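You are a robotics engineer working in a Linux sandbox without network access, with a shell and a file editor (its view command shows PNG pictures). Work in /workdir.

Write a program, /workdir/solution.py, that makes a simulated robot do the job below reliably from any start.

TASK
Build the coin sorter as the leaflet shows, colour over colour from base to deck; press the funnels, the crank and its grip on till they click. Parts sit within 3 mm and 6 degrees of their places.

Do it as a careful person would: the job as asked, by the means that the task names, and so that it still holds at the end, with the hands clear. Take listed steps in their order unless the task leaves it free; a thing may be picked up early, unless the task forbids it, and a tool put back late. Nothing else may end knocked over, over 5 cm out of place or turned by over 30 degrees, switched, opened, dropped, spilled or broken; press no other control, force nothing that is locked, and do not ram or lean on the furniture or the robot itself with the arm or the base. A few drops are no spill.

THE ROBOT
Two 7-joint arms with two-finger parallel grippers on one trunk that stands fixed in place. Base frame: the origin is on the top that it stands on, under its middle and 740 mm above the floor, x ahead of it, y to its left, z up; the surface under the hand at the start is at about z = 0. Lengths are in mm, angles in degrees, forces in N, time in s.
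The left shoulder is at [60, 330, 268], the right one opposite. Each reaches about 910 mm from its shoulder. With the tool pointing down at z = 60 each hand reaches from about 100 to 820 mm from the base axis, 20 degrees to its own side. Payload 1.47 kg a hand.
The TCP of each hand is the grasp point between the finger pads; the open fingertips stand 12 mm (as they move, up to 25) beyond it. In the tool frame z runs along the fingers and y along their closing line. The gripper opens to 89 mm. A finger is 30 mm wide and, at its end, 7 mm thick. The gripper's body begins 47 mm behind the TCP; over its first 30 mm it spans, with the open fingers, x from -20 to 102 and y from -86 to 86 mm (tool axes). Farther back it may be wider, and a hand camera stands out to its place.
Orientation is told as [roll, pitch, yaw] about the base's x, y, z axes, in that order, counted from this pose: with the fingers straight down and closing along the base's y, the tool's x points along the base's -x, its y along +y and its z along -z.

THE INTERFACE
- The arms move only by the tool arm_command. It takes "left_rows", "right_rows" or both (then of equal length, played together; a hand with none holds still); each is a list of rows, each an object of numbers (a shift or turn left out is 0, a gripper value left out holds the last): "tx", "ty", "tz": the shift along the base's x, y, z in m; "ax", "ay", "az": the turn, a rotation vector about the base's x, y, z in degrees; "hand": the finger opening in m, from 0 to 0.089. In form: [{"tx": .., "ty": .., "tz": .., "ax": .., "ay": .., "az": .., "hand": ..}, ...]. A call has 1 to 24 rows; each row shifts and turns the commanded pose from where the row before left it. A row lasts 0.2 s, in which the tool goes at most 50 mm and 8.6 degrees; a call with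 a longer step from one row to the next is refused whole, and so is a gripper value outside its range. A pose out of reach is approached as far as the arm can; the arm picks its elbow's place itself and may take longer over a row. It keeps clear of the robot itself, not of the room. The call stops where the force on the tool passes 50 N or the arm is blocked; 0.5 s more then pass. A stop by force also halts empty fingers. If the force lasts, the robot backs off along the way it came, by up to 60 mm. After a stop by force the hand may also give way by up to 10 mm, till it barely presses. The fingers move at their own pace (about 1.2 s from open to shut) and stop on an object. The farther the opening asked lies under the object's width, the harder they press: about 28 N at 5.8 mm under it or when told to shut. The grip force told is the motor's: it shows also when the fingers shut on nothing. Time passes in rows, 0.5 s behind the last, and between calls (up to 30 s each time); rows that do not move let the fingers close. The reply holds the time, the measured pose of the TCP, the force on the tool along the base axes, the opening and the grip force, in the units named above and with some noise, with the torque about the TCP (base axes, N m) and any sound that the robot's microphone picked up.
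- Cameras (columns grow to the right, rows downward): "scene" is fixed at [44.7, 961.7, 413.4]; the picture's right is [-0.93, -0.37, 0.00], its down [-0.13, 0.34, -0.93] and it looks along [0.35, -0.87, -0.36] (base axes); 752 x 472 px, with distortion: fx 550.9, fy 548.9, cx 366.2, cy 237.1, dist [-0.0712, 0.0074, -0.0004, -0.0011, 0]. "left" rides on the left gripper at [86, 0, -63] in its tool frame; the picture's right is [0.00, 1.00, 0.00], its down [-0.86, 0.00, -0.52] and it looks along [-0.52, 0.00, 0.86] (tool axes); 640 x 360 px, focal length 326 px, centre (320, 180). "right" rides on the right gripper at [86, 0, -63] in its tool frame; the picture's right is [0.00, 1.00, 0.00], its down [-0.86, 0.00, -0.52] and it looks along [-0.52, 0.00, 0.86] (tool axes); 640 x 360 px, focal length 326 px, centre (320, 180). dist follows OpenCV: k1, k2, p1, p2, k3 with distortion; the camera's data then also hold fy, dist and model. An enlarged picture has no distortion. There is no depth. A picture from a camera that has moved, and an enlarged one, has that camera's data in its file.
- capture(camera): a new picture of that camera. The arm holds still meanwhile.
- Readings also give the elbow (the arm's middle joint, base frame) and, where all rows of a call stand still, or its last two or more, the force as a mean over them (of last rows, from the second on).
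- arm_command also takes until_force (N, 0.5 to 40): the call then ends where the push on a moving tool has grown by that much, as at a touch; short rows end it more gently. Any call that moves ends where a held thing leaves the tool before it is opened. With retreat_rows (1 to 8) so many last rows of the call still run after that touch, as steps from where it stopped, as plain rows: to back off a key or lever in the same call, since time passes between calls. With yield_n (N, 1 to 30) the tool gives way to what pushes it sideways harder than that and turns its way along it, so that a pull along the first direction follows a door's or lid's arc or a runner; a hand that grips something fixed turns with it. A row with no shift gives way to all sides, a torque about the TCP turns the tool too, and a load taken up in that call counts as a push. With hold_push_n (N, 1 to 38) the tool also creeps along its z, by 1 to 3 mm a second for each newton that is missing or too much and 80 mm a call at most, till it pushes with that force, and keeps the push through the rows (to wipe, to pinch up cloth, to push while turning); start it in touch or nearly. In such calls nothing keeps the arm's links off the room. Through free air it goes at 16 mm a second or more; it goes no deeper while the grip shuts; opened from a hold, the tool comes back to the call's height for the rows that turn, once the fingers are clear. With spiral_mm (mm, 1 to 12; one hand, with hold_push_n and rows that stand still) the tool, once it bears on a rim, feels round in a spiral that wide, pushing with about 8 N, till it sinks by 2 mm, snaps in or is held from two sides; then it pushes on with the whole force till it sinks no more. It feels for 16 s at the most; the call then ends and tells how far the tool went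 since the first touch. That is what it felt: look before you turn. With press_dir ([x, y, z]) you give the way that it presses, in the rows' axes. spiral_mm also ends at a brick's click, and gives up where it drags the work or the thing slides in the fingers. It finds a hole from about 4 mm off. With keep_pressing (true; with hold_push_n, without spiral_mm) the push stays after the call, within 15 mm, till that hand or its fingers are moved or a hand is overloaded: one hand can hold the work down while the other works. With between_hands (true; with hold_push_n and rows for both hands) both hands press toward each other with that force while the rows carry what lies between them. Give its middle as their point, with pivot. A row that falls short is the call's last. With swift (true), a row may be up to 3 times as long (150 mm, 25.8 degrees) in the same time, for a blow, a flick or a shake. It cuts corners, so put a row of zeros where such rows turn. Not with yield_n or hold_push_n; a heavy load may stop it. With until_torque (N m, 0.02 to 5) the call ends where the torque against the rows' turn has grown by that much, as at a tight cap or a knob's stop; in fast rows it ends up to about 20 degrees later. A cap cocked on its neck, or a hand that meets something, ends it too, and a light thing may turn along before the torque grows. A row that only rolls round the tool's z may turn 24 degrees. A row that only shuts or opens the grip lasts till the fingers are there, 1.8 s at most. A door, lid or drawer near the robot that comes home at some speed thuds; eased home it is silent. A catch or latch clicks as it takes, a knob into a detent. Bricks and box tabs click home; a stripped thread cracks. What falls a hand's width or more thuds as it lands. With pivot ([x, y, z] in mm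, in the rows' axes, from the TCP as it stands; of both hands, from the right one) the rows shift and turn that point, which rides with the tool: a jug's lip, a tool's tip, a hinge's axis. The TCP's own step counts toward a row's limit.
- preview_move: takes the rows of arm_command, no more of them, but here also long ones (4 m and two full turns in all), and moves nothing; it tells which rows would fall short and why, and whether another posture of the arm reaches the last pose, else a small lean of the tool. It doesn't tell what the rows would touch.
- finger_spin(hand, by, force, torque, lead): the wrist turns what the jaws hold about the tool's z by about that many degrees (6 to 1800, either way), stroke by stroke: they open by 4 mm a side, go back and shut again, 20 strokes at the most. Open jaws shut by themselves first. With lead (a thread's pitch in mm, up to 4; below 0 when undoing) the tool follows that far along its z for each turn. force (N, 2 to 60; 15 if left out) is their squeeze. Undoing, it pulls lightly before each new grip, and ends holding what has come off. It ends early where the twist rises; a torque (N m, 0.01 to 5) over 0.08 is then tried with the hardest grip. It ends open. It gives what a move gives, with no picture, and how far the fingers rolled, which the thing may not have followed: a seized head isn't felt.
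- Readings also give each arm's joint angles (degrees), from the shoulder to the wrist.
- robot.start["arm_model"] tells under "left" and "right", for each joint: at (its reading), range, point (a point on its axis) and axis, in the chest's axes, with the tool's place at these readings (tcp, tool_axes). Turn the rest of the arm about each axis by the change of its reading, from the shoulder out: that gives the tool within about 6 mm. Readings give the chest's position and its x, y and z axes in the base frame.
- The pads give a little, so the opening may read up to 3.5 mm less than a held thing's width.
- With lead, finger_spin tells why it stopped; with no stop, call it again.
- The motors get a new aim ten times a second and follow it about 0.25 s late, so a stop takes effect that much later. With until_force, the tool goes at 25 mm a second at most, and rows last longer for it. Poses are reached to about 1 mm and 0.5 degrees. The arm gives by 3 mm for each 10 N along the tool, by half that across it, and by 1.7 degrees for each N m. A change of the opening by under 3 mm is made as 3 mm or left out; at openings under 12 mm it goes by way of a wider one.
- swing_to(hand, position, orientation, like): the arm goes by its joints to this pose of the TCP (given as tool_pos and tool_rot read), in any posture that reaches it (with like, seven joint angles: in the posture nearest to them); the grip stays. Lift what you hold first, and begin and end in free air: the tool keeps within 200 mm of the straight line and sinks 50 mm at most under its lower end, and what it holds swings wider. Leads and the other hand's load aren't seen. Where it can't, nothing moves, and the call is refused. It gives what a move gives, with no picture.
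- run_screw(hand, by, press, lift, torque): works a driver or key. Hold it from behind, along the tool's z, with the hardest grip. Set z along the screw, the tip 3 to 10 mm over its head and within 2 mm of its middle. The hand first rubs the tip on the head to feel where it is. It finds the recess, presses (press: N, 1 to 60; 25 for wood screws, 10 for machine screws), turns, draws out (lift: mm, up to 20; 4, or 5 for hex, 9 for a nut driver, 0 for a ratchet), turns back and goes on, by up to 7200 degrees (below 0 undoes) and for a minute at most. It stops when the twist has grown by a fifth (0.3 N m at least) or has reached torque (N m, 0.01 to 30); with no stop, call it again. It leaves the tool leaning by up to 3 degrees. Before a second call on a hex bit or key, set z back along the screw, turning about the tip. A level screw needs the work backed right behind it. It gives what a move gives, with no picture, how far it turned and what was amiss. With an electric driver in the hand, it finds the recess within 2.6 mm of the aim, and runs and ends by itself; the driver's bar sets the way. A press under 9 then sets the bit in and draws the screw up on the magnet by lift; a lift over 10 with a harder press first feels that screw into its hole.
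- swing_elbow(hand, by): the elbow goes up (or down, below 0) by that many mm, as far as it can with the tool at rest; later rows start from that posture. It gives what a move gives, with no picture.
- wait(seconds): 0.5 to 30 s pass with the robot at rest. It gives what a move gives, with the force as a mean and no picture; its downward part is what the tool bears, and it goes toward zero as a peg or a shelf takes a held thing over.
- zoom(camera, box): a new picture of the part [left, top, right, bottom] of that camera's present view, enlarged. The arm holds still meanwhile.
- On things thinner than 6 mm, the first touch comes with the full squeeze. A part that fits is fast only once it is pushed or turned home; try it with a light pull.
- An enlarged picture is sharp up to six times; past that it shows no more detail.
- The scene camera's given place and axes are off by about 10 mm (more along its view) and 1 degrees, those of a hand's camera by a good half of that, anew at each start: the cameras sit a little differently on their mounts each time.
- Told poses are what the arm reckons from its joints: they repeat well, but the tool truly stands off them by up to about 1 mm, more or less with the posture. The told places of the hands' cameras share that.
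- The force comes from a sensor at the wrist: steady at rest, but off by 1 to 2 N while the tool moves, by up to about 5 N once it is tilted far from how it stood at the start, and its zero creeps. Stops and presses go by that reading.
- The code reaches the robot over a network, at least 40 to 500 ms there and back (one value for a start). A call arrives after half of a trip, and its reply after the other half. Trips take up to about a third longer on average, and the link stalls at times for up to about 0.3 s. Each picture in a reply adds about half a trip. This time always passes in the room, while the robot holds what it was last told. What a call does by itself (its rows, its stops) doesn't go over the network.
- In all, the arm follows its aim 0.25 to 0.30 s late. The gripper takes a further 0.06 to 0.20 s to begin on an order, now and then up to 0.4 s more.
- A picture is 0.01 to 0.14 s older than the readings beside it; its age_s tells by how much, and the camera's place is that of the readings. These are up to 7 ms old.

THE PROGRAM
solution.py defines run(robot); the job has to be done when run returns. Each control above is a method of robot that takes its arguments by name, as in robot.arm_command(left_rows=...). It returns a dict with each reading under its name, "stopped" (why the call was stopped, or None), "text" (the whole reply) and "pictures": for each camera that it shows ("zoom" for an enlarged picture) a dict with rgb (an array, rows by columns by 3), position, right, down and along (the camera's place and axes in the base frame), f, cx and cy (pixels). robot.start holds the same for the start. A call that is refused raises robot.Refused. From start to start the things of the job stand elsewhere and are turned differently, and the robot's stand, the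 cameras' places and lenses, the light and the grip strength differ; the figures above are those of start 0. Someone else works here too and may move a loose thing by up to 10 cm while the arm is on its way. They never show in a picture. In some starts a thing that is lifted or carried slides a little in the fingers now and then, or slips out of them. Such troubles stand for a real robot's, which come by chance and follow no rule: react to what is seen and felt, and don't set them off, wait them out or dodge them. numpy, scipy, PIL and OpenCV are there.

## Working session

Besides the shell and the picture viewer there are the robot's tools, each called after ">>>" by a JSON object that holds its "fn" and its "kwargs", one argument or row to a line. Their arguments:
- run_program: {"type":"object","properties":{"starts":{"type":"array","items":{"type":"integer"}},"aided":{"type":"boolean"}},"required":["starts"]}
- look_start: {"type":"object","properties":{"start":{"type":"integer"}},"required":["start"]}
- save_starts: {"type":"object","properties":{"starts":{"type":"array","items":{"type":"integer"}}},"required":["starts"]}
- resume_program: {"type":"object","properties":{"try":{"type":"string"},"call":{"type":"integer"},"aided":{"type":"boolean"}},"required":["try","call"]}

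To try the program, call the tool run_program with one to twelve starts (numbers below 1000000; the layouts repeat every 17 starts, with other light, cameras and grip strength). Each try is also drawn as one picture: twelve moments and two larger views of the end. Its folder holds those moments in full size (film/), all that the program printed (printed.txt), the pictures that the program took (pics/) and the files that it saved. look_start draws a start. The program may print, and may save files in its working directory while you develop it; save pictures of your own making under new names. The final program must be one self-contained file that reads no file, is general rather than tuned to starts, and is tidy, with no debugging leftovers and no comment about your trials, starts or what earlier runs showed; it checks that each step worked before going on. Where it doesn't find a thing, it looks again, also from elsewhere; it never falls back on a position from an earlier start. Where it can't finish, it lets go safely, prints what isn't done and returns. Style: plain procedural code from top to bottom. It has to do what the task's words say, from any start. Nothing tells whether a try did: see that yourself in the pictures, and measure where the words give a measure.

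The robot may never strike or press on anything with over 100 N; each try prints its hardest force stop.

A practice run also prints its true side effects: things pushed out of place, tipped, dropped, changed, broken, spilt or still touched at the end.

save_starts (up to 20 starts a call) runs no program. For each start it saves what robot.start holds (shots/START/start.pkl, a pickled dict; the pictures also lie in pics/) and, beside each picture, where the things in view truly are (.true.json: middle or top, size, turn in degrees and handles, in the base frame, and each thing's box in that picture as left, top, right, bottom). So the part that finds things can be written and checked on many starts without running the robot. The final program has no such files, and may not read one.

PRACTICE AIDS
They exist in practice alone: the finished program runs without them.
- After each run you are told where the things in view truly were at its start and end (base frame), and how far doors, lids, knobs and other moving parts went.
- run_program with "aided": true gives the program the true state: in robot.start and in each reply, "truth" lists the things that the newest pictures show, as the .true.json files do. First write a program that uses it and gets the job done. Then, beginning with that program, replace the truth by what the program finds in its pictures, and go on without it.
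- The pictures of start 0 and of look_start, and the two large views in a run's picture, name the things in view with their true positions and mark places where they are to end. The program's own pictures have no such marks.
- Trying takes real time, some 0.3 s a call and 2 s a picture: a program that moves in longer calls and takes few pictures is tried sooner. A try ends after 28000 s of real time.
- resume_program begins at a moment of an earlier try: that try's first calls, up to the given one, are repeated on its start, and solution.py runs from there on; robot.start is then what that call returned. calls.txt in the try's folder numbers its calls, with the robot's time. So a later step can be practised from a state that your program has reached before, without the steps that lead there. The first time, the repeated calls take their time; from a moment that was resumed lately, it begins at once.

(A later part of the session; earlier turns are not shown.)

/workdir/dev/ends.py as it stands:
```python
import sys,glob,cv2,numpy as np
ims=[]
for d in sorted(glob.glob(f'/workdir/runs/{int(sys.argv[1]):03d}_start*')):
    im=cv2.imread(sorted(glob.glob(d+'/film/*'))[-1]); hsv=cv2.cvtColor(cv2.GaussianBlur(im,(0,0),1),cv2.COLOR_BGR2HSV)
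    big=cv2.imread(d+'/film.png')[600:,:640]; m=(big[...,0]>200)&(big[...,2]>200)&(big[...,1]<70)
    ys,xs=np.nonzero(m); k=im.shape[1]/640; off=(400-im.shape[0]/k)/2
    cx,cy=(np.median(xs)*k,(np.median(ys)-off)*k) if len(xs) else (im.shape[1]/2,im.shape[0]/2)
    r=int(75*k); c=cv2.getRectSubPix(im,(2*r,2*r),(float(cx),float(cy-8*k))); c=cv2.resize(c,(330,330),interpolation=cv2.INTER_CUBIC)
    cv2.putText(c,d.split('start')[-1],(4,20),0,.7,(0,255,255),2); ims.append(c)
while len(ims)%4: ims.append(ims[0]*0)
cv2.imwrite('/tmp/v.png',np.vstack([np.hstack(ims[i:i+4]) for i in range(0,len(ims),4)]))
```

>>> {"fn": "run_program", "kwargs": {
  "starts": [471,472,473,474,475,476,477,478,479,480,481,482]
}}

```text
start 471: the program ran to its end; ended at 1683 s after 901 calls; force stops 0; side effects: none; picture: runs/039_start471/film.png
truly, at the start (base frame, mm): sorter base middle [356.0, 126.0, 11.0], turned -93.0 degrees; dime sorting tube middle [315.0, -138.0, 40.0], turned 153.0 degrees; cent sorting tube middle [462.0, -191.0, 32.0], turned 36.0 degrees; nickel sorting tube middle [492.0, -269.0, 32.0], turned 19.0 degrees; quarter sorting tube middle [330.0, -55.0, 40.0], turned -173.0 degrees; sorter pillar middle [407.0, -36.0, 64.0], turned -90.0 degrees; sorter pillar middle [407.0, -102.0, 64.0], turned -90.0 degrees; sorter pillar middle [407.0, -168.0, 64.0], turned -90.0 degrees; sorter pillar middle [407.0, -234.0, 64.0], turned -90.0 degrees; sorting deck middle [419.0, 488.0, 37.0], turned -86.0 degrees; hopper ring middle [242.0, 313.0, 26.0], turned -89.0 degrees; star wheel middle [203.0, 452.0, 36.0], turned -84.0 degrees; dime funnel middle [263.0, -102.0, 21.0], turned -90.0 degrees; cent funnel middle [129.0, -145.0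, 13.0], turned -165.0 degrees; nickel funnel middle [240.0, -40.0, 21.0], turned 172.0 degrees; quarter funnel middle [274.0, -203.0, 21.0], turned -80.0 degrees
truly, at the end (base frame, mm): sorter base middle [356.0, 126.0, 11.0], turned -93.0 degrees; dime sorting tube middle [328.0, 158.0, 41.0], turned 173.0 degrees; cent sorting tube middle [325.0, 98.0, 41.0], turned 73.0 degrees; nickel sorting tube middle [385.0, 94.0, 41.0], turned 20.0 degrees; quarter sorting tube middle [388.0, 154.0, 41.0], turned -163.0 degrees; sorter pillar middle [425.0, 49.0, 64.0], turned -75.0 degrees; sorter pillar middle [288.0, 202.0, 64.0], turned -47.0 degrees; sorter pillar middle [280.0, 57.0, 64.0], turned -58.0 degrees; sorter pillar middle [434.0, 195.0, 64.0], turned -47.0 degrees; sorting deck middle [357.0, 125.0, 124.0], turned -93.0 degrees; hopper ring middle [357.0, 125.0, 131.0], turned 74.0 degrees; star wheel middle [357.0, 125.0, 141.0], turned -92.0 degrees; dime funnel middle [328.0, 158.0, 78.0], turned -50.0 degrees; cent funnel middle [325.0, 98.0, 78.0], turned -124.0 degrees; nickel funnel middle [385.0, 94.0, 78.0], turned -170.0 degrees; quarter funnel middle [388.0, 154.0, 78.0], turned 84.0 degrees
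Setback: the red funnel does not lie as it did.
The coin sorter is built.

start 472: the program ran to its end; ended at 1722 s after 1032 calls; force stops 0; side effects: none; picture: runs/039_start472/film.png
truly, at the start (base frame, mm): sorter base middle [290.0, 94.0, 11.0], turned -99.0 degrees; dime sorting tube middle [438.0, -233.0, 13.0], turned -92.0 degrees; cent sorting tube middle [222.0, -137.0, 40.0], turned 156.0 degrees; nickel sorting tube middle [310.0, -280.0, 40.0], turned -70.0 degrees; quarter sorting tube middle [413.0, -104.0, 32.0], turned 164.0 degrees; sorter pillar middle [357.0, -86.0, 64.0], turned -90.0 degrees; sorter pillar middle [357.0, -152.0, 64.0], turned -90.0 degrees; sorter pillar middle [357.0, -218.0, 64.0], turned -90.0 degrees; sorter pillar middle [357.0, -284.0, 64.0], turned -90.0 degrees; sorting deck middle [380.0, 435.0, 37.0], turned -90.0 degrees; hopper ring middle [218.0, 293.0, 26.0], turned -90.0 degrees; star wheel middle [190.0, 464.0, 36.0], turned 66.0 degrees; dime funnel middle [276.0, -196.0, 21.0], turned 111.0 degrees; nickel funnel middle [160.0, -86.0, 17.0], turned 110.0 degrees; quarter funnel middle [229.0, -280.0, 21.0], turned -20.0 degrees; sorter crank middle [372.0, 297.0, 19.0], turned 85.0 degrees
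truly, at the end (base frame, mm): sorter base middle [291.0, 93.0, 11.0], turned -99.0 degrees; cent sorting tube middle [256.0, 69.0, 41.0], turned -155.0 degrees; nickel sorting tube middle [315.0, 59.0, 41.0], turned -64.0 degrees; sorter pillar middle [207.0, 33.0, 64.0], turned -98.0 degrees; sorter pillar middle [230.0, 177.0, 64.0], turned -79.0 degrees; sorter pillar middle [374.0, 154.0, 64.0], turned -35.0 degrees; sorter pillar middle [351.0, 10.0, 64.0], turned -54.0 degrees; sorting deck middle [291.0, 93.0, 124.0], turned -99.0 degrees; hopper ring middle [292.0, 93.0, 131.0], turned -24.0 degrees; star wheel middle [291.0, 94.0, 141.0], turned 81.0 degrees; dime funnel middle [266.0, 128.0, 78.0], turned 83.0 degrees; cent funnel middle [256.0, 69.0, 78.0], turned -19.0 degrees; nickel funnel middle [315.0, 59.0, 78.0], turned 127.0 degrees; quarter funnel middle [325.0, 118.0, 78.0], turned 105.0 degrees; sorter crank middle [287.0, 72.0, 168.0], turned -99.0 degrees; crank grip middle [284.0, 50.0, 184.0], turned -37.0 degrees
Setback: the green funnel does not lie as it did.
Setback: the green funnel cannot be made out in the fingers.
The coin sorter is built.

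start 473: the program ran to its end; ended at 1412 s after 875 calls; force stops 0; side effects: none; picture: runs/039_start473/film.png
truly, at the start (base frame, mm): sorter base middle [429.0, 128.0, 11.0], turned -79.0 degrees; dime sorting tube middle [335.0, -168.0, 40.0], turned -90.0 degrees; cent sorting tube middle [368.0, -53.0, 40.0], turned -172.0 degrees; nickel sorting tube middle [349.0, -229.0, 40.0], turned -98.0 degrees; quarter sorting tube middle [498.0, -268.0, 16.0], turned 89.0 degrees; sorter pillar middle [407.0, -36.0, 64.0], turned -90.0 degrees; sorter pillar middle [407.0, -102.0, 64.0], turned -90.0 degrees; sorter pillar middle [407.0, -168.0, 64.0], turned -90.0 degrees; sorter pillar middle [407.0, -234.0, 64.0], turned -90.0 degrees; sorting deck middle [430.0, 485.0, 37.0], turned -90.0 degrees; hopper ring middle [268.0, 343.0, 26.0], turned -90.0 degrees; star wheel middle [227.0, 501.0, 36.0], turned -150.0 degrees; dime funnel middle [206.0, -112.0, 13.0], turned -106.0 degrees; cent funnel middle [268.0, -217.0, 21.0], turned -154.0 degrees; nickel funnel middle [270.0, -17.0, 21.0], turned 5.0 degrees; quarter funnel middle [154.0, -188.0, 13.0], turned -44.0 degrees
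truly, at the end (base frame, mm): sorter base middle [429.0, 128.0, 11.0], turned -79.0 degrees; dime sorting tube middle [394.0, 152.0, 41.0], turned -64.0 degrees; cent sorting tube middle [405.0, 93.0, 41.0], turned -112.0 degrees; nickel sorting tube middle [464.0, 104.0, 41.0], turned -67.0 degrees; quarter sorting tube middle [453.0, 163.0, 41.0], turned 37.0 degrees; sorter pillar middle [344.0, 187.0, 64.0], turned -49.0 degrees; sorter pillar middle [371.0, 43.0, 64.0], turned -59.0 degrees; sorter pillar middle [514.0, 70.0, 64.0], turned -59.0 degrees; sorter pillar middle [488.0, 213.0, 64.0], turned 61.0 degrees; sorting deck middle [430.0, 128.0, 124.0], turned -79.0 degrees; hopper ring middle [430.0, 128.0, 131.0], turned 109.0 degrees; star wheel middle [430.0, 127.0, 141.0], turned 101.0 degrees; dime funnel middle [394.0, 152.0, 78.0], turned 70.0 degrees; cent funnel middle [405.0, 93.0, 78.0], turned 43.0 degrees; nickel funnel middle [464.0, 104.0, 78.0], turned -52.0 degrees; quarter funnel middle [453.0, 163.0, 78.0], turned 104.0 degrees
Setback: the orange tube cannot be reached.
The coin sorter is built.

start 474: the program ran to its end; ended at 1470 s after 902 calls; force stops 0; side effects: none; picture: runs/039_start474/film.png
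truly, at the start (base frame, mm): sorter base middle [351.0, 133.0, 11.0], turned -180.0 degrees; dime sorting tube middle [365.0, -209.0, 40.0], turned -23.0 degrees; cent sorting tube middle [460.0, -6.0, 32.0], turned 79.0 degrees; nickel sorting tube middle [206.0, -104.0, 32.0], turned -178.0 degrees; quarter sorting tube middle [464.0, -158.0, 32.0], turned 20.0 degrees; sorter pillar middle [407.0, -36.0, 64.0], turned -90.0 degrees; sorter pillar middle [407.0, -102.0, 64.0], turned -90.0 degrees; sorter pillar middle [407.0, -168.0, 64.0], turned -90.0 degrees; sorter pillar middle [407.0, -234.0, 64.0], turned -90.0 degrees; sorting deck middle [430.0, 485.0, 37.0], turned -90.0 degrees; hopper ring middle [268.0, 343.0, 26.0], turned -90.0 degrees; dime funnel middle [333.0, -19.0, 21.0], turned -149.0 degrees; cent funnel middle [145.0, -134.0, 13.0], turned 66.0 degrees; nickel funnel middle [462.0, -78.0, 17.0], turned 131.0 degrees; quarter funnel middle [217.0, -251.0, 19.0], turned -156.0 degrees; sorter crank middle [410.0, 301.0, 19.0], turned 26.0 degrees
truly, at the end (base frame, mm): sorter base middle [351.0, 133.0, 11.0], turned -180.0 degrees; dime sorting tube middle [381.0, 163.0, 41.0], turned 24.0 degrees; cent sorting tube middle [321.0, 163.0, 41.0], turned 98.0 degrees; nickel sorting tube middle [322.0, 103.0, 41.0], turned -149.0 degrees; quarter sorting tube middle [381.0, 104.0, 41.0], turned 55.0 degrees; sorter pillar middle [278.0, 206.0, 64.0], turned -69.0 degrees; sorter pillar middle [279.0, 60.0, 64.0], turned -86.0 degrees; sorter pillar middle [424.0, 206.0, 64.0], turned -59.0 degrees; sorter pillar middle [425.0, 61.0, 64.0], turned -60.0 degrees; sorting deck middle [352.0, 133.0, 124.0], turned -180.0 degrees; hopper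 ring middle [353.0, 134.0, 131.0], turned -7.0 degrees; star wheel middle [353.0, 133.0, 141.0], turned 91.0 degrees; dime funnel middle [381.0, 163.0, 78.0], turned -146.0 degrees; cent funnel middle [321.0, 163.0, 78.0], turned 87.0 degrees; nickel funnel middle [322.0, 103.0, 78.0], turned 75.0 degrees; quarter funnel middle [381.0, 104.0, 78.0], turned 111.0 degrees
Setback: the left arm was stopped on its way (the held thing left the tool).
The coin sorter is built.

start 475: the program ran to its end; ended at 1448 s after 898 calls; force stops 0; side effects: none; picture: runs/039_start475/film.png
truly, at the start (base frame, mm): sorter base middle [416.0, 115.0, 11.0], turned -94.0 degrees; dime sorting tube middle [361.0, -175.0, 40.0], turned -91.0 degrees; cent sorting tube middle [353.0, -53.0, 40.0], turned -74.0 degrees; nickel sorting tube middle [335.0, -234.0, 40.0], turned -90.0 degrees; quarter sorting tube middle [323.0, -116.0, 40.0], turned 106.0 degrees; sorter pillar middle [407.0, -36.0, 64.0], turned -90.0 degrees; sorter pillar middle [407.0, -102.0, 64.0], turned -90.0 degrees; sorter pillar middle [407.0, -168.0, 64.0], turned -90.0 degrees; sorter pillar middle [407.0, -234.0, 64.0], turned -90.0 degrees; sorting deck middle [425.0, 485.0, 37.0], turned -90.0 degrees; hopper ring middle [264.0, 342.0, 26.0], turned -90.0 degrees; star wheel middle [255.0, 508.0, 36.0], turned -90.0 degrees; dime funnel middle [263.0, -102.0, 21.0], turned -90.0 degrees; cent funnel middle [249.0, -195.0, 21.0], turned -110.0 degrees; nickel funnel middle [261.0, -7.0, 21.0], turned 157.0 degrees; sorter crank middle [403.0, 325.0, 19.0], turned 0.0 degrees
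truly, at the end (base frame, mm): sorter base middle [416.0, 115.0, 11.0], turned -94.0 degrees; dime sorting tube middle [389.0, 148.0, 41.0], turned 16.0 degrees; cent sorting tube middle [384.0, 88.0, 41.0], turned -110.0 degrees; nickel sorting tube middle [443.0, 83.0, 41.0], turned -49.0 degrees; quarter sorting tube middle [448.0, 143.0, 41.0], turned 71.0 degrees; sorter pillar middle [349.0, 194.0, 64.0], turned -54.0 degrees; sorter pillar middle [338.0, 48.0, 64.0], turned -75.0 degrees; sorter pillar middle [483.0, 37.0, 64.0], turned -34.0 degrees; sorter pillar middle [495.0, 182.0, 64.0], turned 46.0 degrees; sorting deck middle [417.0, 116.0, 124.0], turned -94.0 degrees; hopper ring middle [418.0, 116.0, 131.0], turned -119.0 degrees; star wheel middle [417.0, 116.0, 141.0], turned 177.0 degrees; dime funnel middle [389.0, 148.0, 78.0], turned -64.0 degrees; cent funnel middle [384.0, 88.0, 78.0], turned 99.0 degrees; nickel funnel middle [443.0, 83.0, 78.0], turned -157.0 degrees; quarter funnel middle [448.0, 143.0, 78.0], turned -46.0 degrees
Setback: the right hand was stopped on its way (the held thing left the tool).
The coin sorter is built.

start 476: the program ran to its end; ended at 1357 s after 894 calls; force stops 0; side effects: none; picture: runs/039_start476/film.png
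truly, at the start (base frame, mm): sorter base middle [345.0, 90.0, 11.0], turned -90.0 degrees; dime sorting tube middle [360.0, -58.0, 40.0], turned 50.0 degrees; cent sorting tube middle [464.0, -150.0, 32.0], turned 115.0 degrees; nickel sorting tube middle [335.0, -284.0, 40.0], turned -90.0 degrees; quarter sorting tube middle [364.0, -124.0, 40.0], turned 73.0 degrees; sorter pillar middle [407.0, -86.0, 64.0], turned -90.0 degrees; sorter pillar middle [407.0, -152.0, 64.0], turned -90.0 degrees; sorter pillar middle [407.0, -218.0, 64.0], turned -90.0 degrees; sorter pillar middle [407.0, -284.0, 64.0], turned -90.0 degrees; sorting deck middle [430.0, 435.0, 37.0], turned -90.0 degrees; hopper ring middle [268.0, 293.0, 26.0], turned -90.0 degrees; star wheel middle [222.0, 480.0, 36.0], turned -18.0 degrees; dime funnel middle [257.0, -138.0, 21.0], turned -147.0 degrees; cent funnel middle [273.0, -282.0, 21.0], turned -18.0 degrees; nickel funnel middle [251.0, -64.0, 21.0], turned -166.0 degrees; quarter funnel middle [166.0, -239.0, 13.0], turned -166.0 degrees
truly, at the end (base frame, mm): sorter base middle [345.0, 90.0, 11.0], turned -90.0 degrees; dime sorting tube middle [315.0, 120.0, 41.0], turned 68.0 degrees; cent sorting tube middle [315.0, 60.0, 41.0], turned 133.0 degrees; nickel sorting tube middle [375.0, 60.0, 41.0], turned -46.0 degrees; quarter sorting tube middle [375.0, 120.0, 41.0], turned 109.0 degrees; sorter pillar middle [272.0, 163.0, 64.0], turned -48.0 degrees; sorter pillar middle [418.0, 163.0, 64.0], turned -125.0 degrees; sorter pillar middle [272.0, 17.0, 64.0], turned -55.0 degrees; sorter pillar middle [418.0, 17.0, 64.0], turned -55.0 degrees; sorting deck middle [346.0, 89.0, 124.0], turned -90.0 degrees; hopper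 ring middle [346.0, 90.0, 131.0], turned -20.0 degrees; star wheel middle [346.0, 89.0, 141.0], turned -180.0 degrees; dime funnel middle [315.0, 120.0, 78.0], turned -96.0 degrees; cent funnel middle [315.0, 60.0, 78.0], turned 23.0 degrees; nickel funnel middle [375.0, 60.0, 78.0], turned 155.0 degrees; quarter funnel middle [375.0, 120.0, 78.0], turned 87.0 degrees
Setback: the right arm was stopped on its way (the held thing left the tool).
The coin sorter is built.

start 477: the program ran to its end; ended at 1260 s after 805 calls; force stops 0; side effects: none; picture: runs/039_start477/film.png
truly, at the start (base frame, mm): sorter base middle [286.0, 30.0, 11.0], turned -169.0 degrees; dime sorting tube middle [355.0, -145.0, 40.0], turned -9.0 degrees; cent sorting tube middle [462.0, -158.0, 32.0], turned -5.0 degrees; nickel sorting tube middle [335.0, -334.0, 40.0], turned -90.0 degrees; quarter sorting tube middle [324.0, -228.0, 40.0], turned -24.0 degrees; sorter pillar middle [407.0, -136.0, 64.0], turned -90.0 degrees; sorter pillar middle [407.0, -202.0, 64.0], turned -90.0 degrees; sorter pillar middle [407.0, -268.0, 64.0], turned -90.0 degrees; sorter pillar middle [407.0, -334.0, 64.0], turned -90.0 degrees; sorting deck middle [430.0, 385.0, 37.0], turned -90.0 degrees; hopper ring middle [268.0, 243.0, 26.0], turned -90.0 degrees; star wheel middle [201.0, 380.0, 36.0], turned -5.0 degrees; dime funnel middle [263.0, -202.0, 21.0], turned -90.0 degrees; cent funnel middle [172.0, -228.0, 13.0], turned -63.0 degrees; nickel funnel middle [212.0, -132.0, 18.0], turned -115.0 degrees; quarter funnel middle [247.0, -300.0, 21.0], turned -170.0 degrees
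truly, at the end (base frame, mm): sorter base middle [286.0, 30.0, 11.0], turned -169.0 degrees; dime sorting tube middle [310.0, 66.0, 41.0], turned -1.0 degrees; cent sorting tube middle [250.0, 54.0, 41.0], turned -5.0 degrees; nickel sorting tube middle [263.0, -5.0, 41.0], turned -79.0 degrees; quarter sorting tube middle [321.0, 7.0, 41.0], turned -6.0 degrees; sorter pillar middle [343.0, 116.0, 64.0], turned -62.0 degrees; sorter pillar middle [372.0, -27.0, 64.0], turned -76.0 degrees; sorter pillar middle [200.0, 87.0, 64.0], turned -31.0 degrees; sorter pillar middle [229.0, -56.0, 64.0], turned -44.0 degrees; sorting deck middle [287.0, 30.0, 124.0], turned -168.0 degrees; hopper ring middle [287.0, 30.0, 131.0], turned -42.0 degrees; star wheel middle [287.0, 30.0, 141.0], turned 12.0 degrees; dime funnel middle [310.0, 66.0, 78.0], turned -46.0 degrees; cent funnel middle [250.0, 54.0, 78.0], turned 55.0 degrees; nickel funnel middle [263.0, -5.0, 78.0], turned -33.0 degrees; quarter funnel middle [321.0, 7.0, 78.0], turned -112.0 degrees
The coin sorter is built.

start 478: the program ran to its end; ended at 2061 s after 1200 calls; force stops 0; side effects: none; picture: runs/039_start478/film.png
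truly, at the start (base frame, mm): sorter base middle [343.0, 145.0, 11.0], turned -82.0 degrees; dime sorting tube middle [360.0, -184.0, 40.0], turned 79.0 degrees; cent sorting tube middle [464.0, -60.0, 32.0], turned 69.0 degrees; nickel sorting tube middle [335.0, -234.0, 40.0], turned -90.0 degrees; quarter sorting tube middle [355.0, -60.0, 40.0], turned -23.0 degrees; sorter pillar middle [407.0, -36.0, 64.0], turned -90.0 degrees; sorter pillar middle [407.0, -102.0, 64.0], turned -90.0 degrees; sorter pillar middle [407.0, -168.0, 64.0], turned -90.0 degrees; sorter pillar middle [407.0, -234.0, 64.0], turned -90.0 degrees; sorting deck middle [430.0, 485.0, 37.0], turned -90.0 degrees; hopper ring middle [251.0, 362.0, 26.0], turned -8.0 degrees; star wheel middle [260.0, 510.0, 36.0], turned -90.0 degrees; dime funnel middle [464.0, -232.0, 13.0], turned 17.0 degrees; cent funnel middle [270.0, -171.0, 21.0], turned -148.0 degrees; nickel funnel middle [287.0, -8.0, 21.0], turned 60.0 degrees; quarter funnel middle [141.0, -192.0, 13.0], turned 37.0 degrees
truly, at the end (base frame, mm): sorter base middle [343.0, 145.0, 11.0], turned -82.0 degrees; dime sorting tube middle [309.0, 171.0, 41.0], turned 134.0 degrees; nickel sorting tube middle [377.0, 120.0, 41.0], turned -7.0 degrees; quarter sorting tube middle [369.0, 179.0, 41.0], turned -59.0 degrees; sorter pillar middle [281.0, 63.0, 64.0], turned -82.0 degrees; sorter pillar middle [426.0, 83.0, 64.0], turned -49.0 degrees; sorter pillar middle [261.0, 208.0, 64.0], turned -39.0 degrees; sorter pillar middle [406.0, 227.0, 64.0], turned 71.0 degrees; sorting deck middle [344.0, 145.0, 124.0], turned -82.0 degrees; hopper ring middle [345.0, 145.0, 131.0], turned 20.0 degrees; star wheel middle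 [344.0, 144.0, 141.0], turned -170.0 degrees; dime funnel middle [309.0, 171.0, 78.0], turned 57.0 degrees; cent funnel middle [318.0, 111.0, 78.0], turned 179.0 degrees; nickel funnel middle [377.0, 120.0, 78.0], turned 106.0 degrees; quarter funnel middle [369.0, 179.0, 78.0], turned -110.0 degrees; sorter crank middle [348.0, 123.0, 168.0], turned -81.0 degrees
Setback: the deck does not sit right.
Setback: the green funnel does not sit right.
Setback: the green funnel is not to be found.
Setback: the green funnel does not sit right.
Setback: the green funnel is not to be found.
The coin sorter is built.

start 479: the program ran to its end; ended at 1345 s after 802 calls; force stops 0; side effects: none; picture: runs/039_start479/film.png
truly, at the start (base frame, mm): sorter base middle [222.0, 86.0, 11.0], turned -11.0 degrees; dime sorting tube middle [301.0, -253.0, 40.0], turned 25.0 degrees; cent sorting tube middle [297.0, -74.0, 40.0], turned -179.0 degrees; nickel sorting tube middle [413.0, -263.0, 32.0], turned -170.0 degrees; quarter sorting tube middle [285.0, -152.0, 40.0], turned -90.0 degrees; sorter pillar middle [357.0, -86.0, 64.0], turned -90.0 degrees; sorter pillar middle [357.0, -152.0, 64.0], turned -90.0 degrees; sorter pillar middle [357.0, -218.0, 64.0], turned -90.0 degrees; sorter pillar middle [357.0, -284.0, 64.0], turned -90.0 degrees; sorting deck middle [380.0, 435.0, 37.0], turned -90.0 degrees; hopper ring middle [218.0, 293.0, 26.0], turned -90.0 degrees; star wheel middle [210.0, 460.0, 36.0], turned -90.0 degrees; dime funnel middle [213.0, -152.0, 21.0], turned -90.0 degrees; cent funnel middle [236.0, -276.0, 21.0], turned -78.0 degrees; nickel funnel middle [184.0, -86.0, 21.0], turned 18.0 degrees; quarter funnel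 middle [15.0, -196.0, 13.0], turned 107.0 degrees
truly, at the end (base frame, mm): sorter base middle [222.0, 87.0, 11.0], turned -11.0 degrees; dime sorting tube middle [187.0, 62.0, 41.0], turned 93.0 degrees; cent sorting tube middle [246.0, 52.0, 41.0], turned -161.0 degrees; nickel sorting tube middle [257.0, 110.0, 41.0], turned -108.0 degrees; quarter sorting tube middle [198.0, 122.0, 41.0], turned -71.0 degrees; sorter pillar middle [308.0, 145.0, 64.0], turned -56.0 degrees; sorter pillar middle [281.0, 1.0, 64.0], turned -69.0 degrees; sorter pillar middle [164.0, 172.0, 64.0], turned -96.0 degrees; sorter pillar middle [137.0, 28.0, 64.0], turned -19.0 degrees; sorting deck middle [222.0, 86.0, 124.0], turned -11.0 degrees; hopper ring middle [223.0, 85.0, 131.0], turned -43.0 degrees; star wheel middle [223.0, 85.0, 141.0], turned 169.0 degrees; dime funnel middle [187.0, 62.0, 78.0], turned 51.0 degrees; cent funnel middle [246.0, 52.0, 78.0], turned 51.0 degrees; nickel funnel middle [257.0, 110.0, 78.0], turned -149.0 degrees; quarter funnel middle [198.0, 122.0, 78.0], turned 26.0 degrees
The coin sorter is built.

start 480: the program ran to its end; ended at 1751 s after 1036 calls; force stops 0; side effects: none; picture: runs/039_start480/film.png
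truly, at the start (base frame, mm): sorter base middle [286.0, 139.0, 11.0], turned -98.0 degrees; dime sorting tube middle [337.0, -227.0, 40.0], turned 51.0 degrees; cent sorting tube middle [343.0, -7.0, 40.0], turned 11.0 degrees; nickel sorting tube middle [267.0, -49.0, 40.0], turned -155.0 degrees; quarter sorting tube middle [488.0, -147.0, 16.0], turned 86.0 degrees; sorter pillar middle [407.0, -36.0, 64.0], turned -90.0 degrees; sorter pillar middle [407.0, -102.0, 64.0], turned -90.0 degrees; sorter pillar middle [407.0, -168.0, 64.0], turned -90.0 degrees; sorter pillar middle [407.0, -234.0, 64.0], turned -90.0 degrees; sorting deck middle [430.0, 485.0, 37.0], turned -90.0 degrees; hopper ring middle [259.0, 351.0, 26.0], turned 173.0 degrees; star wheel middle [260.0, 510.0, 36.0], turned -90.0 degrees; dime funnel middle [263.0, -102.0, 21.0], turned -90.0 degrees; cent funnel middle [269.0, -187.0, 21.0], turned -10.0 degrees; nickel funnel middle [350.0, -99.0, 21.0], turned -55.0 degrees; sorter crank middle [376.0, 309.0, 19.0], turned 178.0 degrees
truly, at the end (base frame, mm): sorter base middle [286.0, 139.0, 11.0], turned -98.0 degrees; dime sorting tube middle [260.0, 172.0, 41.0], turned 39.0 degrees; cent sorting tube middle [253.0, 113.0, 41.0], turned 27.0 degrees; nickel sorting tube middle [312.0, 105.0, 41.0], turned -134.0 degrees; quarter sorting tube middle [320.0, 164.0, 41.0], turned 51.0 degrees; sorter pillar middle [205.0, 76.0, 64.0], turned -68.0 degrees; sorter pillar middle [349.0, 57.0, 64.0], turned -51.0 degrees; sorter pillar middle [224.0, 221.0, 64.0], turned -34.0 degrees; sorter pillar middle [368.0, 201.0, 64.0], turned -38.0 degrees; sorting deck middle [287.0, 138.0, 124.0], turned -98.0 degrees; hopper ring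 middle [287.0, 139.0, 131.0], turned -164.0 degrees; star wheel middle [287.0, 138.0, 141.0], turned 173.0 degrees; dime funnel middle [260.0, 172.0, 78.0], turned -67.0 degrees; cent funnel middle [253.0, 113.0, 78.0], turned -10.0 degrees; nickel funnel middle [312.0, 105.0, 78.0], turned -50.0 degrees; quarter funnel middle [320.0, 164.0, 78.0], turned 61.0 degrees
Setback: the right hand was stopped on its way (the held thing left the tool).
Setback: the orange tube cannot be reached.
Setback: the left arm was stopped on its way (the held thing left the tool).
Setback: the star wheel does not lie as it did.
Setback: the grip cannot be reached.
The coin sorter is built.

start 481: the program ran to its end; ended at 1577 s after 1014 calls; force stops 0; side effects: none; picture: runs/039_start481/film.png
truly, at the start (base frame, mm): sorter base middle [381.0, 35.0, 11.0], turned 106.0 degrees; dime sorting tube middle [495.0, -104.0, 13.0], turned 93.0 degrees; cent sorting tube middle [461.0, -214.0, 32.0], turned 146.0 degrees; nickel sorting tube middle [350.0, -265.0, 40.0], turned 110.0 degrees; quarter sorting tube middle [337.0, -204.0, 40.0], turned -91.0 degrees; sorter pillar middle [410.0, -139.0, 64.0], turned -91.0 degrees; sorter pillar middle [409.0, -205.0, 64.0], turned -91.0 degrees; sorter pillar middle [407.0, -271.0, 64.0], turned -91.0 degrees; sorter pillar middle [406.0, -337.0, 64.0], turned -91.0 degrees; sorting deck middle [424.0, 384.0, 37.0], turned -91.0 degrees; hopper ring middle [260.0, 243.0, 26.0], turned -91.0 degrees; star wheel middle [218.0, 438.0, 36.0], turned -30.0 degrees; dime funnel middle [346.0, -133.0, 21.0], turned 72.0 degrees; cent funnel middle [234.0, -350.0, 21.0], turned -147.0 degrees; nickel funnel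 middle [236.0, -138.0, 21.0], turned 92.0 degrees; quarter funnel middle [251.0, -228.0, 21.0], turned -56.0 degrees
truly, at the end (base frame, mm): sorter base middle [381.0, 35.0, 11.0], turned 106.0 degrees; dime sorting tube middle [418.0, 15.0, 41.0], turned -104.0 degrees; cent sorting tube middle [401.0, 72.0, 41.0], turned -166.0 degrees; nickel sorting tube middle [344.0, 56.0, 41.0], turned 165.0 degrees; quarter sorting tube middle [361.0, -2.0, 41.0], turned -81.0 degrees; sorter pillar middle [332.0, -55.0, 64.0], turned -74.0 degrees; sorter pillar middle [472.0, -15.0, 64.0], turned -177.0 degrees; sorter pillar middle [431.0, 125.0, 64.0], turned -40.0 degrees; sorter pillar middle [291.0, 85.0, 64.0], turned -27.0 degrees; sorting deck middle [382.0, 35.0, 124.0], turned 106.0 degrees; hopper ring middle [381.0, 35.0, 131.0], turned 73.0 degrees; star wheel middle [382.0, 35.0, 141.0], turned 16.0 degrees; dime funnel middle [418.0, 15.0, 78.0], turned 92.0 degrees; cent funnel middle [401.0, 72.0, 78.0], turned 171.0 degrees; nickel funnel middle [344.0, 56.0, 78.0], turned 78.0 degrees; quarter funnel middle [361.0, -2.0, 78.0], turned -21.0 degrees
Setback: the green tube cannot be reached.
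Setback: the right arm was stopped on its way (the held thing left the tool).
Setback: the right arm was stopped on its way (the held thing left the tool).
Setback: the right hand was stopped on its way (the held thing left the tool).
The coin sorter is built.

start 482: the program ran to its end; ended at 1309 s after 893 calls; force stops 0; side effects: none; picture: runs/039_start482/film.png
truly, at the start (base frame, mm): sorter base middle [344.0, 133.0, 11.0], turned -95.0 degrees; dime sorting tube middle [338.0, -221.0, 40.0], turned -143.0 degrees; cent sorting tube middle [357.0, -153.0, 40.0], turned -1.0 degrees; nickel sorting tube middle [491.0, -60.0, 14.0], turned -88.0 degrees; quarter sorting tube middle [207.0, -79.0, 32.0], turned 157.0 degrees; sorter pillar middle [407.0, -36.0, 64.0], turned -90.0 degrees; sorter pillar middle [407.0, -102.0, 64.0], turned -90.0 degrees; sorter pillar middle [407.0, -168.0, 64.0], turned -90.0 degrees; sorter pillar middle [407.0, -234.0, 64.0], turned -90.0 degrees; sorting deck middle [431.0, 498.0, 37.0], turned -91.0 degrees; hopper ring middle [266.0, 376.0, 26.0], turned -2.0 degrees; star wheel middle [242.0, 533.0, 36.0], turned 49.0 degrees; dime funnel middle [258.0, -14.0, 21.0], turned 95.0 degrees; cent funnel middle [160.0, -192.0, 13.0], turned -62.0 degrees; nickel funnel middle [461.0, -235.0, 17.0], turned 14.0 degrees; quarter funnel middle [263.0, -168.0, 21.0], turned -90.0 degrees
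truly, at the end (base frame, mm): sorter base middle [344.0, 133.0, 11.0], turned -95.0 degrees; dime sorting tube middle [317.0, 165.0, 41.0], turned -93.0 degrees; cent sorting tube middle [311.0, 106.0, 41.0], turned 43.0 degrees; nickel sorting tube middle [371.0, 101.0, 41.0], turned -5.0 degrees; quarter sorting tube middle [377.0, 160.0, 41.0], turned -135.0 degrees; sorter pillar middle [278.0, 212.0, 64.0], turned -47.0 degrees; sorter pillar middle [423.0, 199.0, 64.0], turned -47.0 degrees; sorter pillar middle [265.0, 67.0, 64.0], turned -45.0 degrees; sorter pillar middle [410.0, 54.0, 64.0], turned -47.0 degrees; sorting deck middle [345.0, 133.0, 124.0], turned -95.0 degrees; hopper ring middle [345.0, 133.0, 131.0], turned 78.0 degrees; star wheel middle [345.0, 133.0, 141.0], turned -4.0 degrees; dime funnel middle [317.0, 165.0, 78.0], turned 116.0 degrees; cent funnel middle [311.0, 106.0, 78.0], turned -67.0 degrees; nickel funnel middle [371.0, 101.0, 78.0], turned 11.0 degrees; quarter funnel middle [377.0, 160.0, 78.0], turned -45.0 degrees
The coin sorter is built.
```

```bash
cd /workdir; python dev/ends.py 39; ls runs/039_start478 runs/039_start478/film; ls runs/039_start478/pics | wc -l; tail -n +1 runs/039_start478/calls.txt | awk '{print $1,$2,$4}' | grep -n "capture\|zoom" | tail -100 | awk '{printf "%s@%s ", $1,$2}' | sed 's/[0-9]*://g'
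```

```text
runs/039_start478:
calls.txt
film
film.png
pics
printed.txt
solution.py

runs/039_start478/film:
00_0s.png
01_46s.png
02_90s.png
03_160s.png
04_316s.png
05_495s.png
06_714s.png
07_879s.png
08_1084s.png
09_1408s.png
10_1734s.png
11_2061s.png
370
657@1123.4 668@1139.8 674@1150.2 681@1162.6 685@1168.0 691@1178.5 699@1192.2 702@1197.7 713@1215.2 725@1232.4 729@1238.2 733@1244.2 737@1249.6 741@1255.5 744@1259.8 748@1265.9 752@1270.9 756@1276.9 759@1281.2 763@1287.4 771@1308.5 775@1313.1 781@1321.9 785@1327.5 791@1337.2 794@1341.5 798@1348.2 802@1353.5 806@1374.4 810@1379.0 815@1386.9 819@1392.8 826@1405.6 829@1409.7 833@1416.8 836@1421.6 843@1448.6 847@1454.0 853@1462.6 857@1468.5 863@1477.9 866@1481.6 870@1487.5 874@1492.9 878@1511.9 882@1517.9 887@1530.1 891@1535.6 896@1544.2 900@1549.9 907@1562.7 910@1567.5 914@1573.7 917@1578.5 921@1599.2 925@1605.2 928@1610.3 932@1616.4 936@1621.4 940@1627.5 943@1631.5 947@1637.8 953@1652.2 957@1657.6 963@1666.2 967@1671.1 973@1681.7 976@1686.1 980@1692.6 984@1698.0 988@1715.9 992@1721.7 997@1734.7 1001@1739.3 1006@1747.3 1010@1753.7 1017@1765.7 1020@1769.8 1024@1776.1 1027@1780.3 1031@1801.2 1035@1807.2 1038@1811.2 1042@1817.2 1047@1827.2 1050@1833.1 1062@1851.1 1074@1866.4 1080@1876.1 1083@1881.3 1096@1900.5 1108@1918.5 1114@1928.0 1117@1934.5 1131@1956.1 1155@1989.4 1158@1995.9 1172@2018.8 1192@2046.5 1197@2054.9 
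```

View /tmp/v.png

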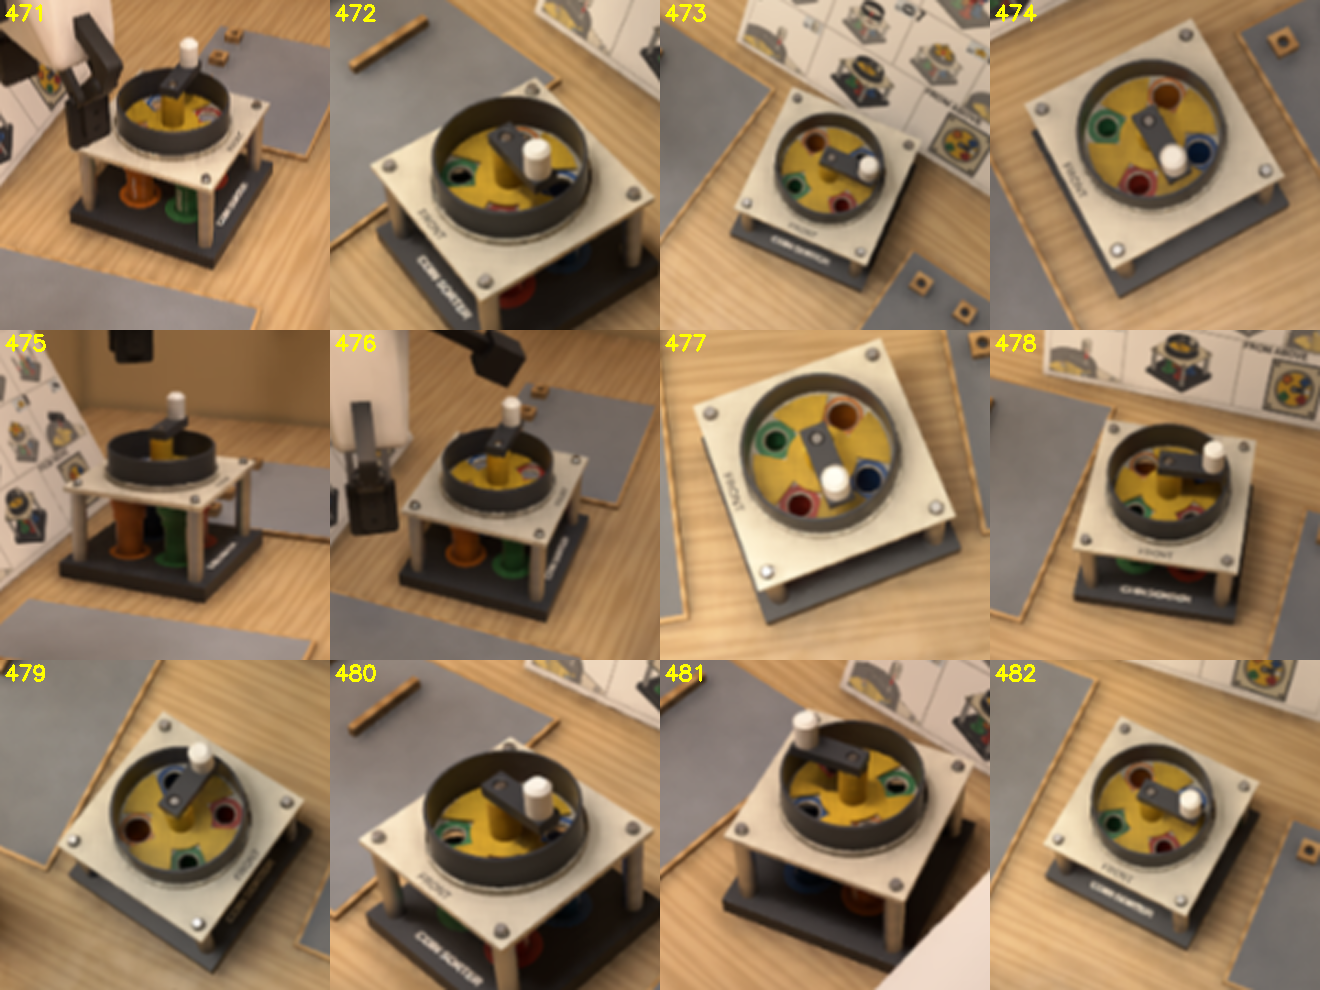

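View /workdir/runs/039_start478/film.png

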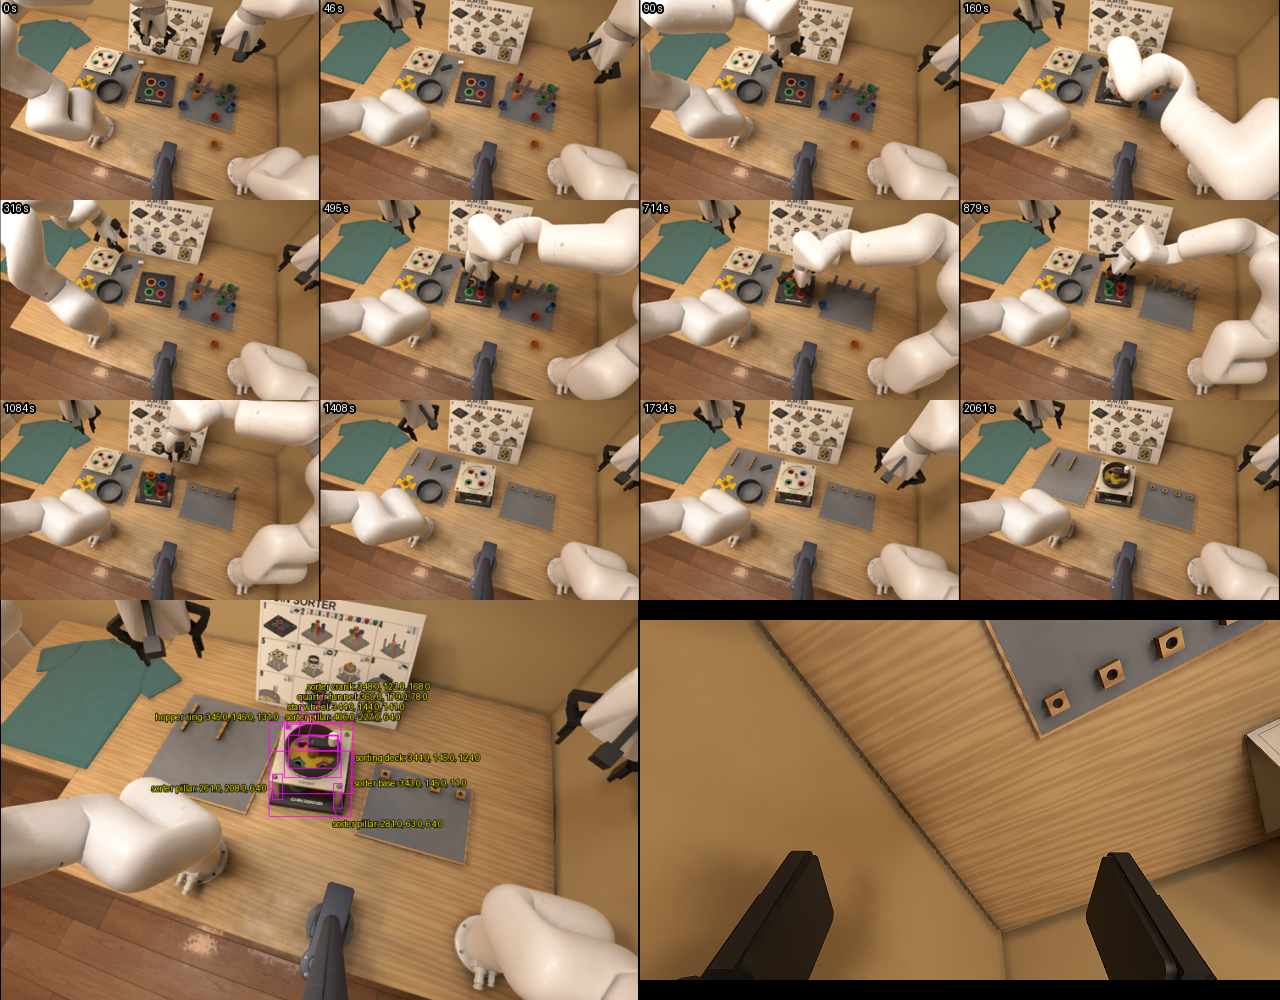

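```bash
cd /workdir/runs/039_start478; sed -n '676,800p' calls.txt | awk '{printf "%s:%s:%s ", $1,$2,$4}'; echo; ls pics | grep png | tail -105 | tr '\n' ' '; cat pics/$(ls pics | grep json | tail -1)
```

```text
676:1154.8:swing_to 677:1156.9:swing_to 678:1159.0:swing_to 679:1161.0:swing_to 680:1162.3:wait 681:1162.6:capture 682:1165.2:swing_to 683:1166.5:swing_to 684:1167.8:wait 685:1168.0:capture 686:1170.8:swing_to 687:1172.8:swing_to 688:1174.9:swing_to 689:1176.9:swing_to 690:1178.3:wait 691:1178.5:zoom 692:1183.1:swing_to 693:1184.4:swing_to 694:1186.5:swing_to 695:1187.9:swing_to 696:1189.3:swing_to 697:1190.6:arm_command 698:1191.9:wait 699:1192.2:capture 700:1196.1:arm_command 701:1197.4:wait 702:1197.7:capture 703:1199.0:arm_command 704:1201.2:arm_command 705:1202.6:arm_command 706:1203.9:wait 707:1205.8:arm_command 708:1207.6:arm_command 709:1210.1:swing_to 710:1211.8:swing_to 711:1213.6:arm_command 712:1214.9:wait 713:1215.2:capture 714:1217.1:arm_command 715:1218.4:wait 716:1221.4:arm_command 717:1222.7:wait 718:1223.7:arm_command 719:1225.0:wait 720:1226.1:arm_command 721:1227.5:arm_command 722:1229.4:arm_command 723:1230.8:arm_command 724:1232.1:wait 725:1232.4:capture 726:1234.6:swing_to 727:1236.6:arm_command 728:1237.9:wait 729:1238.2:capture 730:1240.8:swing_to 731:1242.6:swing_to 732:1243.9:wait 733:1244.2:capture 734:1246.0:wait 735:1248.0:swing_to 736:1249.3:wait 737:1249.6:capture 738:1252.1:swing_to 739:1253.9:swing_to 740:1255.2:wait 741:1255.5:capture 742:1258.2:swing_to 743:1259.5:wait 744:1259.8:zoom 745:1262.5:swing_to 746:1264.3:swing_to 747:1265.6:wait 748:1265.9:zoom 749:1267.5:wait 750:1269.4:swing_to 751:1270.6:wait 752:1270.9:zoom 753:1273.5:swing_to 754:1275.3:swing_to 755:1276.6:wait 756:1276.9:zoom 757:1279.6:swing_to 758:1280.9:wait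 759:1281.2:capture 760:1283.9:swing_to 761:1285.9:swing_to 762:1287.2:wait 763:1287.4:capture 764:1297.2:swing_to 765:1299.3:swing_to 766:1301.4:swing_to 767:1303.5:swing_to 768:1305.6:swing_to 769:1306.8:swing_to 770:1308.2:wait 771:1308.5:capture 772:1310.2:swing_to 773:1311.5:swing_to 774:1312.8:wait 775:1313.1:capture 776:1315.2:swing_to 777:1317.5:swing_to 778:1318.9:swing_to 779:1320.3:swing_to 780:1321.6:wait 781:1321.9:capture 782:1324.6:swing_to 783:1325.9:swing_to 784:1327.2:wait 785:1327.5:capture 786:1330.4:swing_to 787:1331.8:swing_to 788:1333.8:swing_to 789:1335.5:swing_to 790:1336.9:wait 791:1337.2:capture 792:1340.0:swing_to 793:1341.3:wait 794:1341.5:capture 795:1344.8:swing_to 796:1346.6:swing_to 797:1347.9:wait 798:1348.2:capture 799:1350.5:swing_to 800:1352.0:swing_to 
232_zoom.png 245_right.png 268_right.png 273_zoom.png 276_zoom.png 287_right.png 299_right.png 303_right.png 308_right.png 314_zoom.png 317_zoom.png 330_right.png 343_right.png 348_zoom.png 351_zoom.png 364_right.png 375_right.png 382_zoom.png 385_zoom.png 397_right.png 428_zoom.png 431_zoom.png 443_right.png 473_zoom.png 477_zoom.png 488_right.png 521_zoom.png 524_zoom.png 538_right.png 568_zoom.png 571_zoom.png 583_right.png 595_right.png 600_right.png 607_right.png 614_zoom.png 617_zoom.png 628_right.png 650_right.png 654_right.png 659_right.png 664_zoom.png 667_zoom.png 679_right.png 694_right.png 699_zoom.png 702_zoom.png 714_right.png 725_right.png 732_right.png 739_right.png 743_right.png 749_zoom.png 757_left.png 760_left.png 772_left.png 784_left.png 788_left.png 792_left.png 796_left.png 800_left.png 803_zoom.png 807_zoom.png 812_zoom.png 816_zoom.png 819_left.png 823_left.png 831_right.png 835_right.png 841_right.png 845_right.png 852_left.png 855_left.png 859_left.png 863_left.png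 867_right.png 871_right.png 876_right.png 880_right.png 887_left.png 891_left.png 895_left.png 898_left.png 905_right.png 909_right.png 915_right.png 919_right.png 925_left.png 928_left.png 933_left.png 937_left.png 941_zoom.png 945_zoom.png 950_right.png 954_right.png 959_right.png 963_right.png 971_left.png 974_left.png 978_left.png 981_left.png 985_left.png 989_left.png 992_left.png 996_left.png {"position": [249.8, 66.0, 285.5], "right": [-0.8663, 0.4995, 0.0024], "down": [0.4337, 0.7497, 0.4998], "along": [0.2479, 0.4341, -0.8661], "f": 326.4, "cx": 320.0, "cy": 180.0, "age_s": 0.04}
```

```bash
cd /workdir/runs/039_start478; python - <<'E'
import cv2,numpy as np
names=['772_left','784_left','788_left','792_left','796_left','800_left']
ims=[cv2.imread(f'pics/{n}.png') for n in names]
for im,n in zip(ims,names): cv2.putText(im,n,(4,20),0,.7,(0,255,255),2)
cv2.imwrite('/tmp/v.png',np.vstack([np.hstack(ims[i:i+2]) for i in range(0,6,2)]))
E
for n in 772 784 788 792 796 800; do cat pics/${n}_left.json; echo; done
```

```text
{"position": [311.6, 63.6, 237.9], "right": [-0.9244, 0.3813, 0.0042], "down": [0.3277, 0.7889, 0.5199], "along": [0.1949, 0.482, -0.8542], "f": 326.4, "cx": 320.0, "cy": 180.0, "age_s": 0.03}
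{"position": [312.0, 63.8, 275.8], "right": [-0.9247, 0.3808, 0.0033], "down": [0.3268, 0.7891, 0.5201], "along": [0.1954, 0.482, -0.8541], "f": 326.4, "cx": 320.0, "cy": 180.0, "age_s": 0.022}
{"position": [283.6, 40.0, 331.3], "right": [-0.866, 0.5, -0.005], "down": [0.4315, 0.7525, 0.4975], "along": [0.2525, 0.4287, -0.8675], "f": 326.4, "cx": 320.0, "cy": 180.0, "age_s": 0.046}
{"position": [448.2, 84.1, 332.1], "right": [-0.5, -0.8661, 0.0026], "down": [-0.7501, 0.4345, 0.4985], "along": [-0.4328, 0.2473, -0.8669], "f": 326.4, "cx": 320.0, "cy": 180.0, "age_s": 0.023}
{"position": [484.9, 65.6, 287.5], "right": [-0.5003, -0.8658, 0.0028], "down": [-0.7499, 0.4349, 0.4986], "along": [-0.433, 0.2473, -0.8668], "f": 326.4, "cx": 320.0, "cy": 180.0, "age_s": 0.037}
{"position": [266.9, 6.7, 287.7], "right": [-0.867, 0.4981, -0.0001], "down": [0.4318, 0.7517, 0.4986], "along": [0.2484, 0.4322, -0.8669], "f": 326.4, "cx": 320.0, "cy": 180.0, "age_s": 0.031}
```

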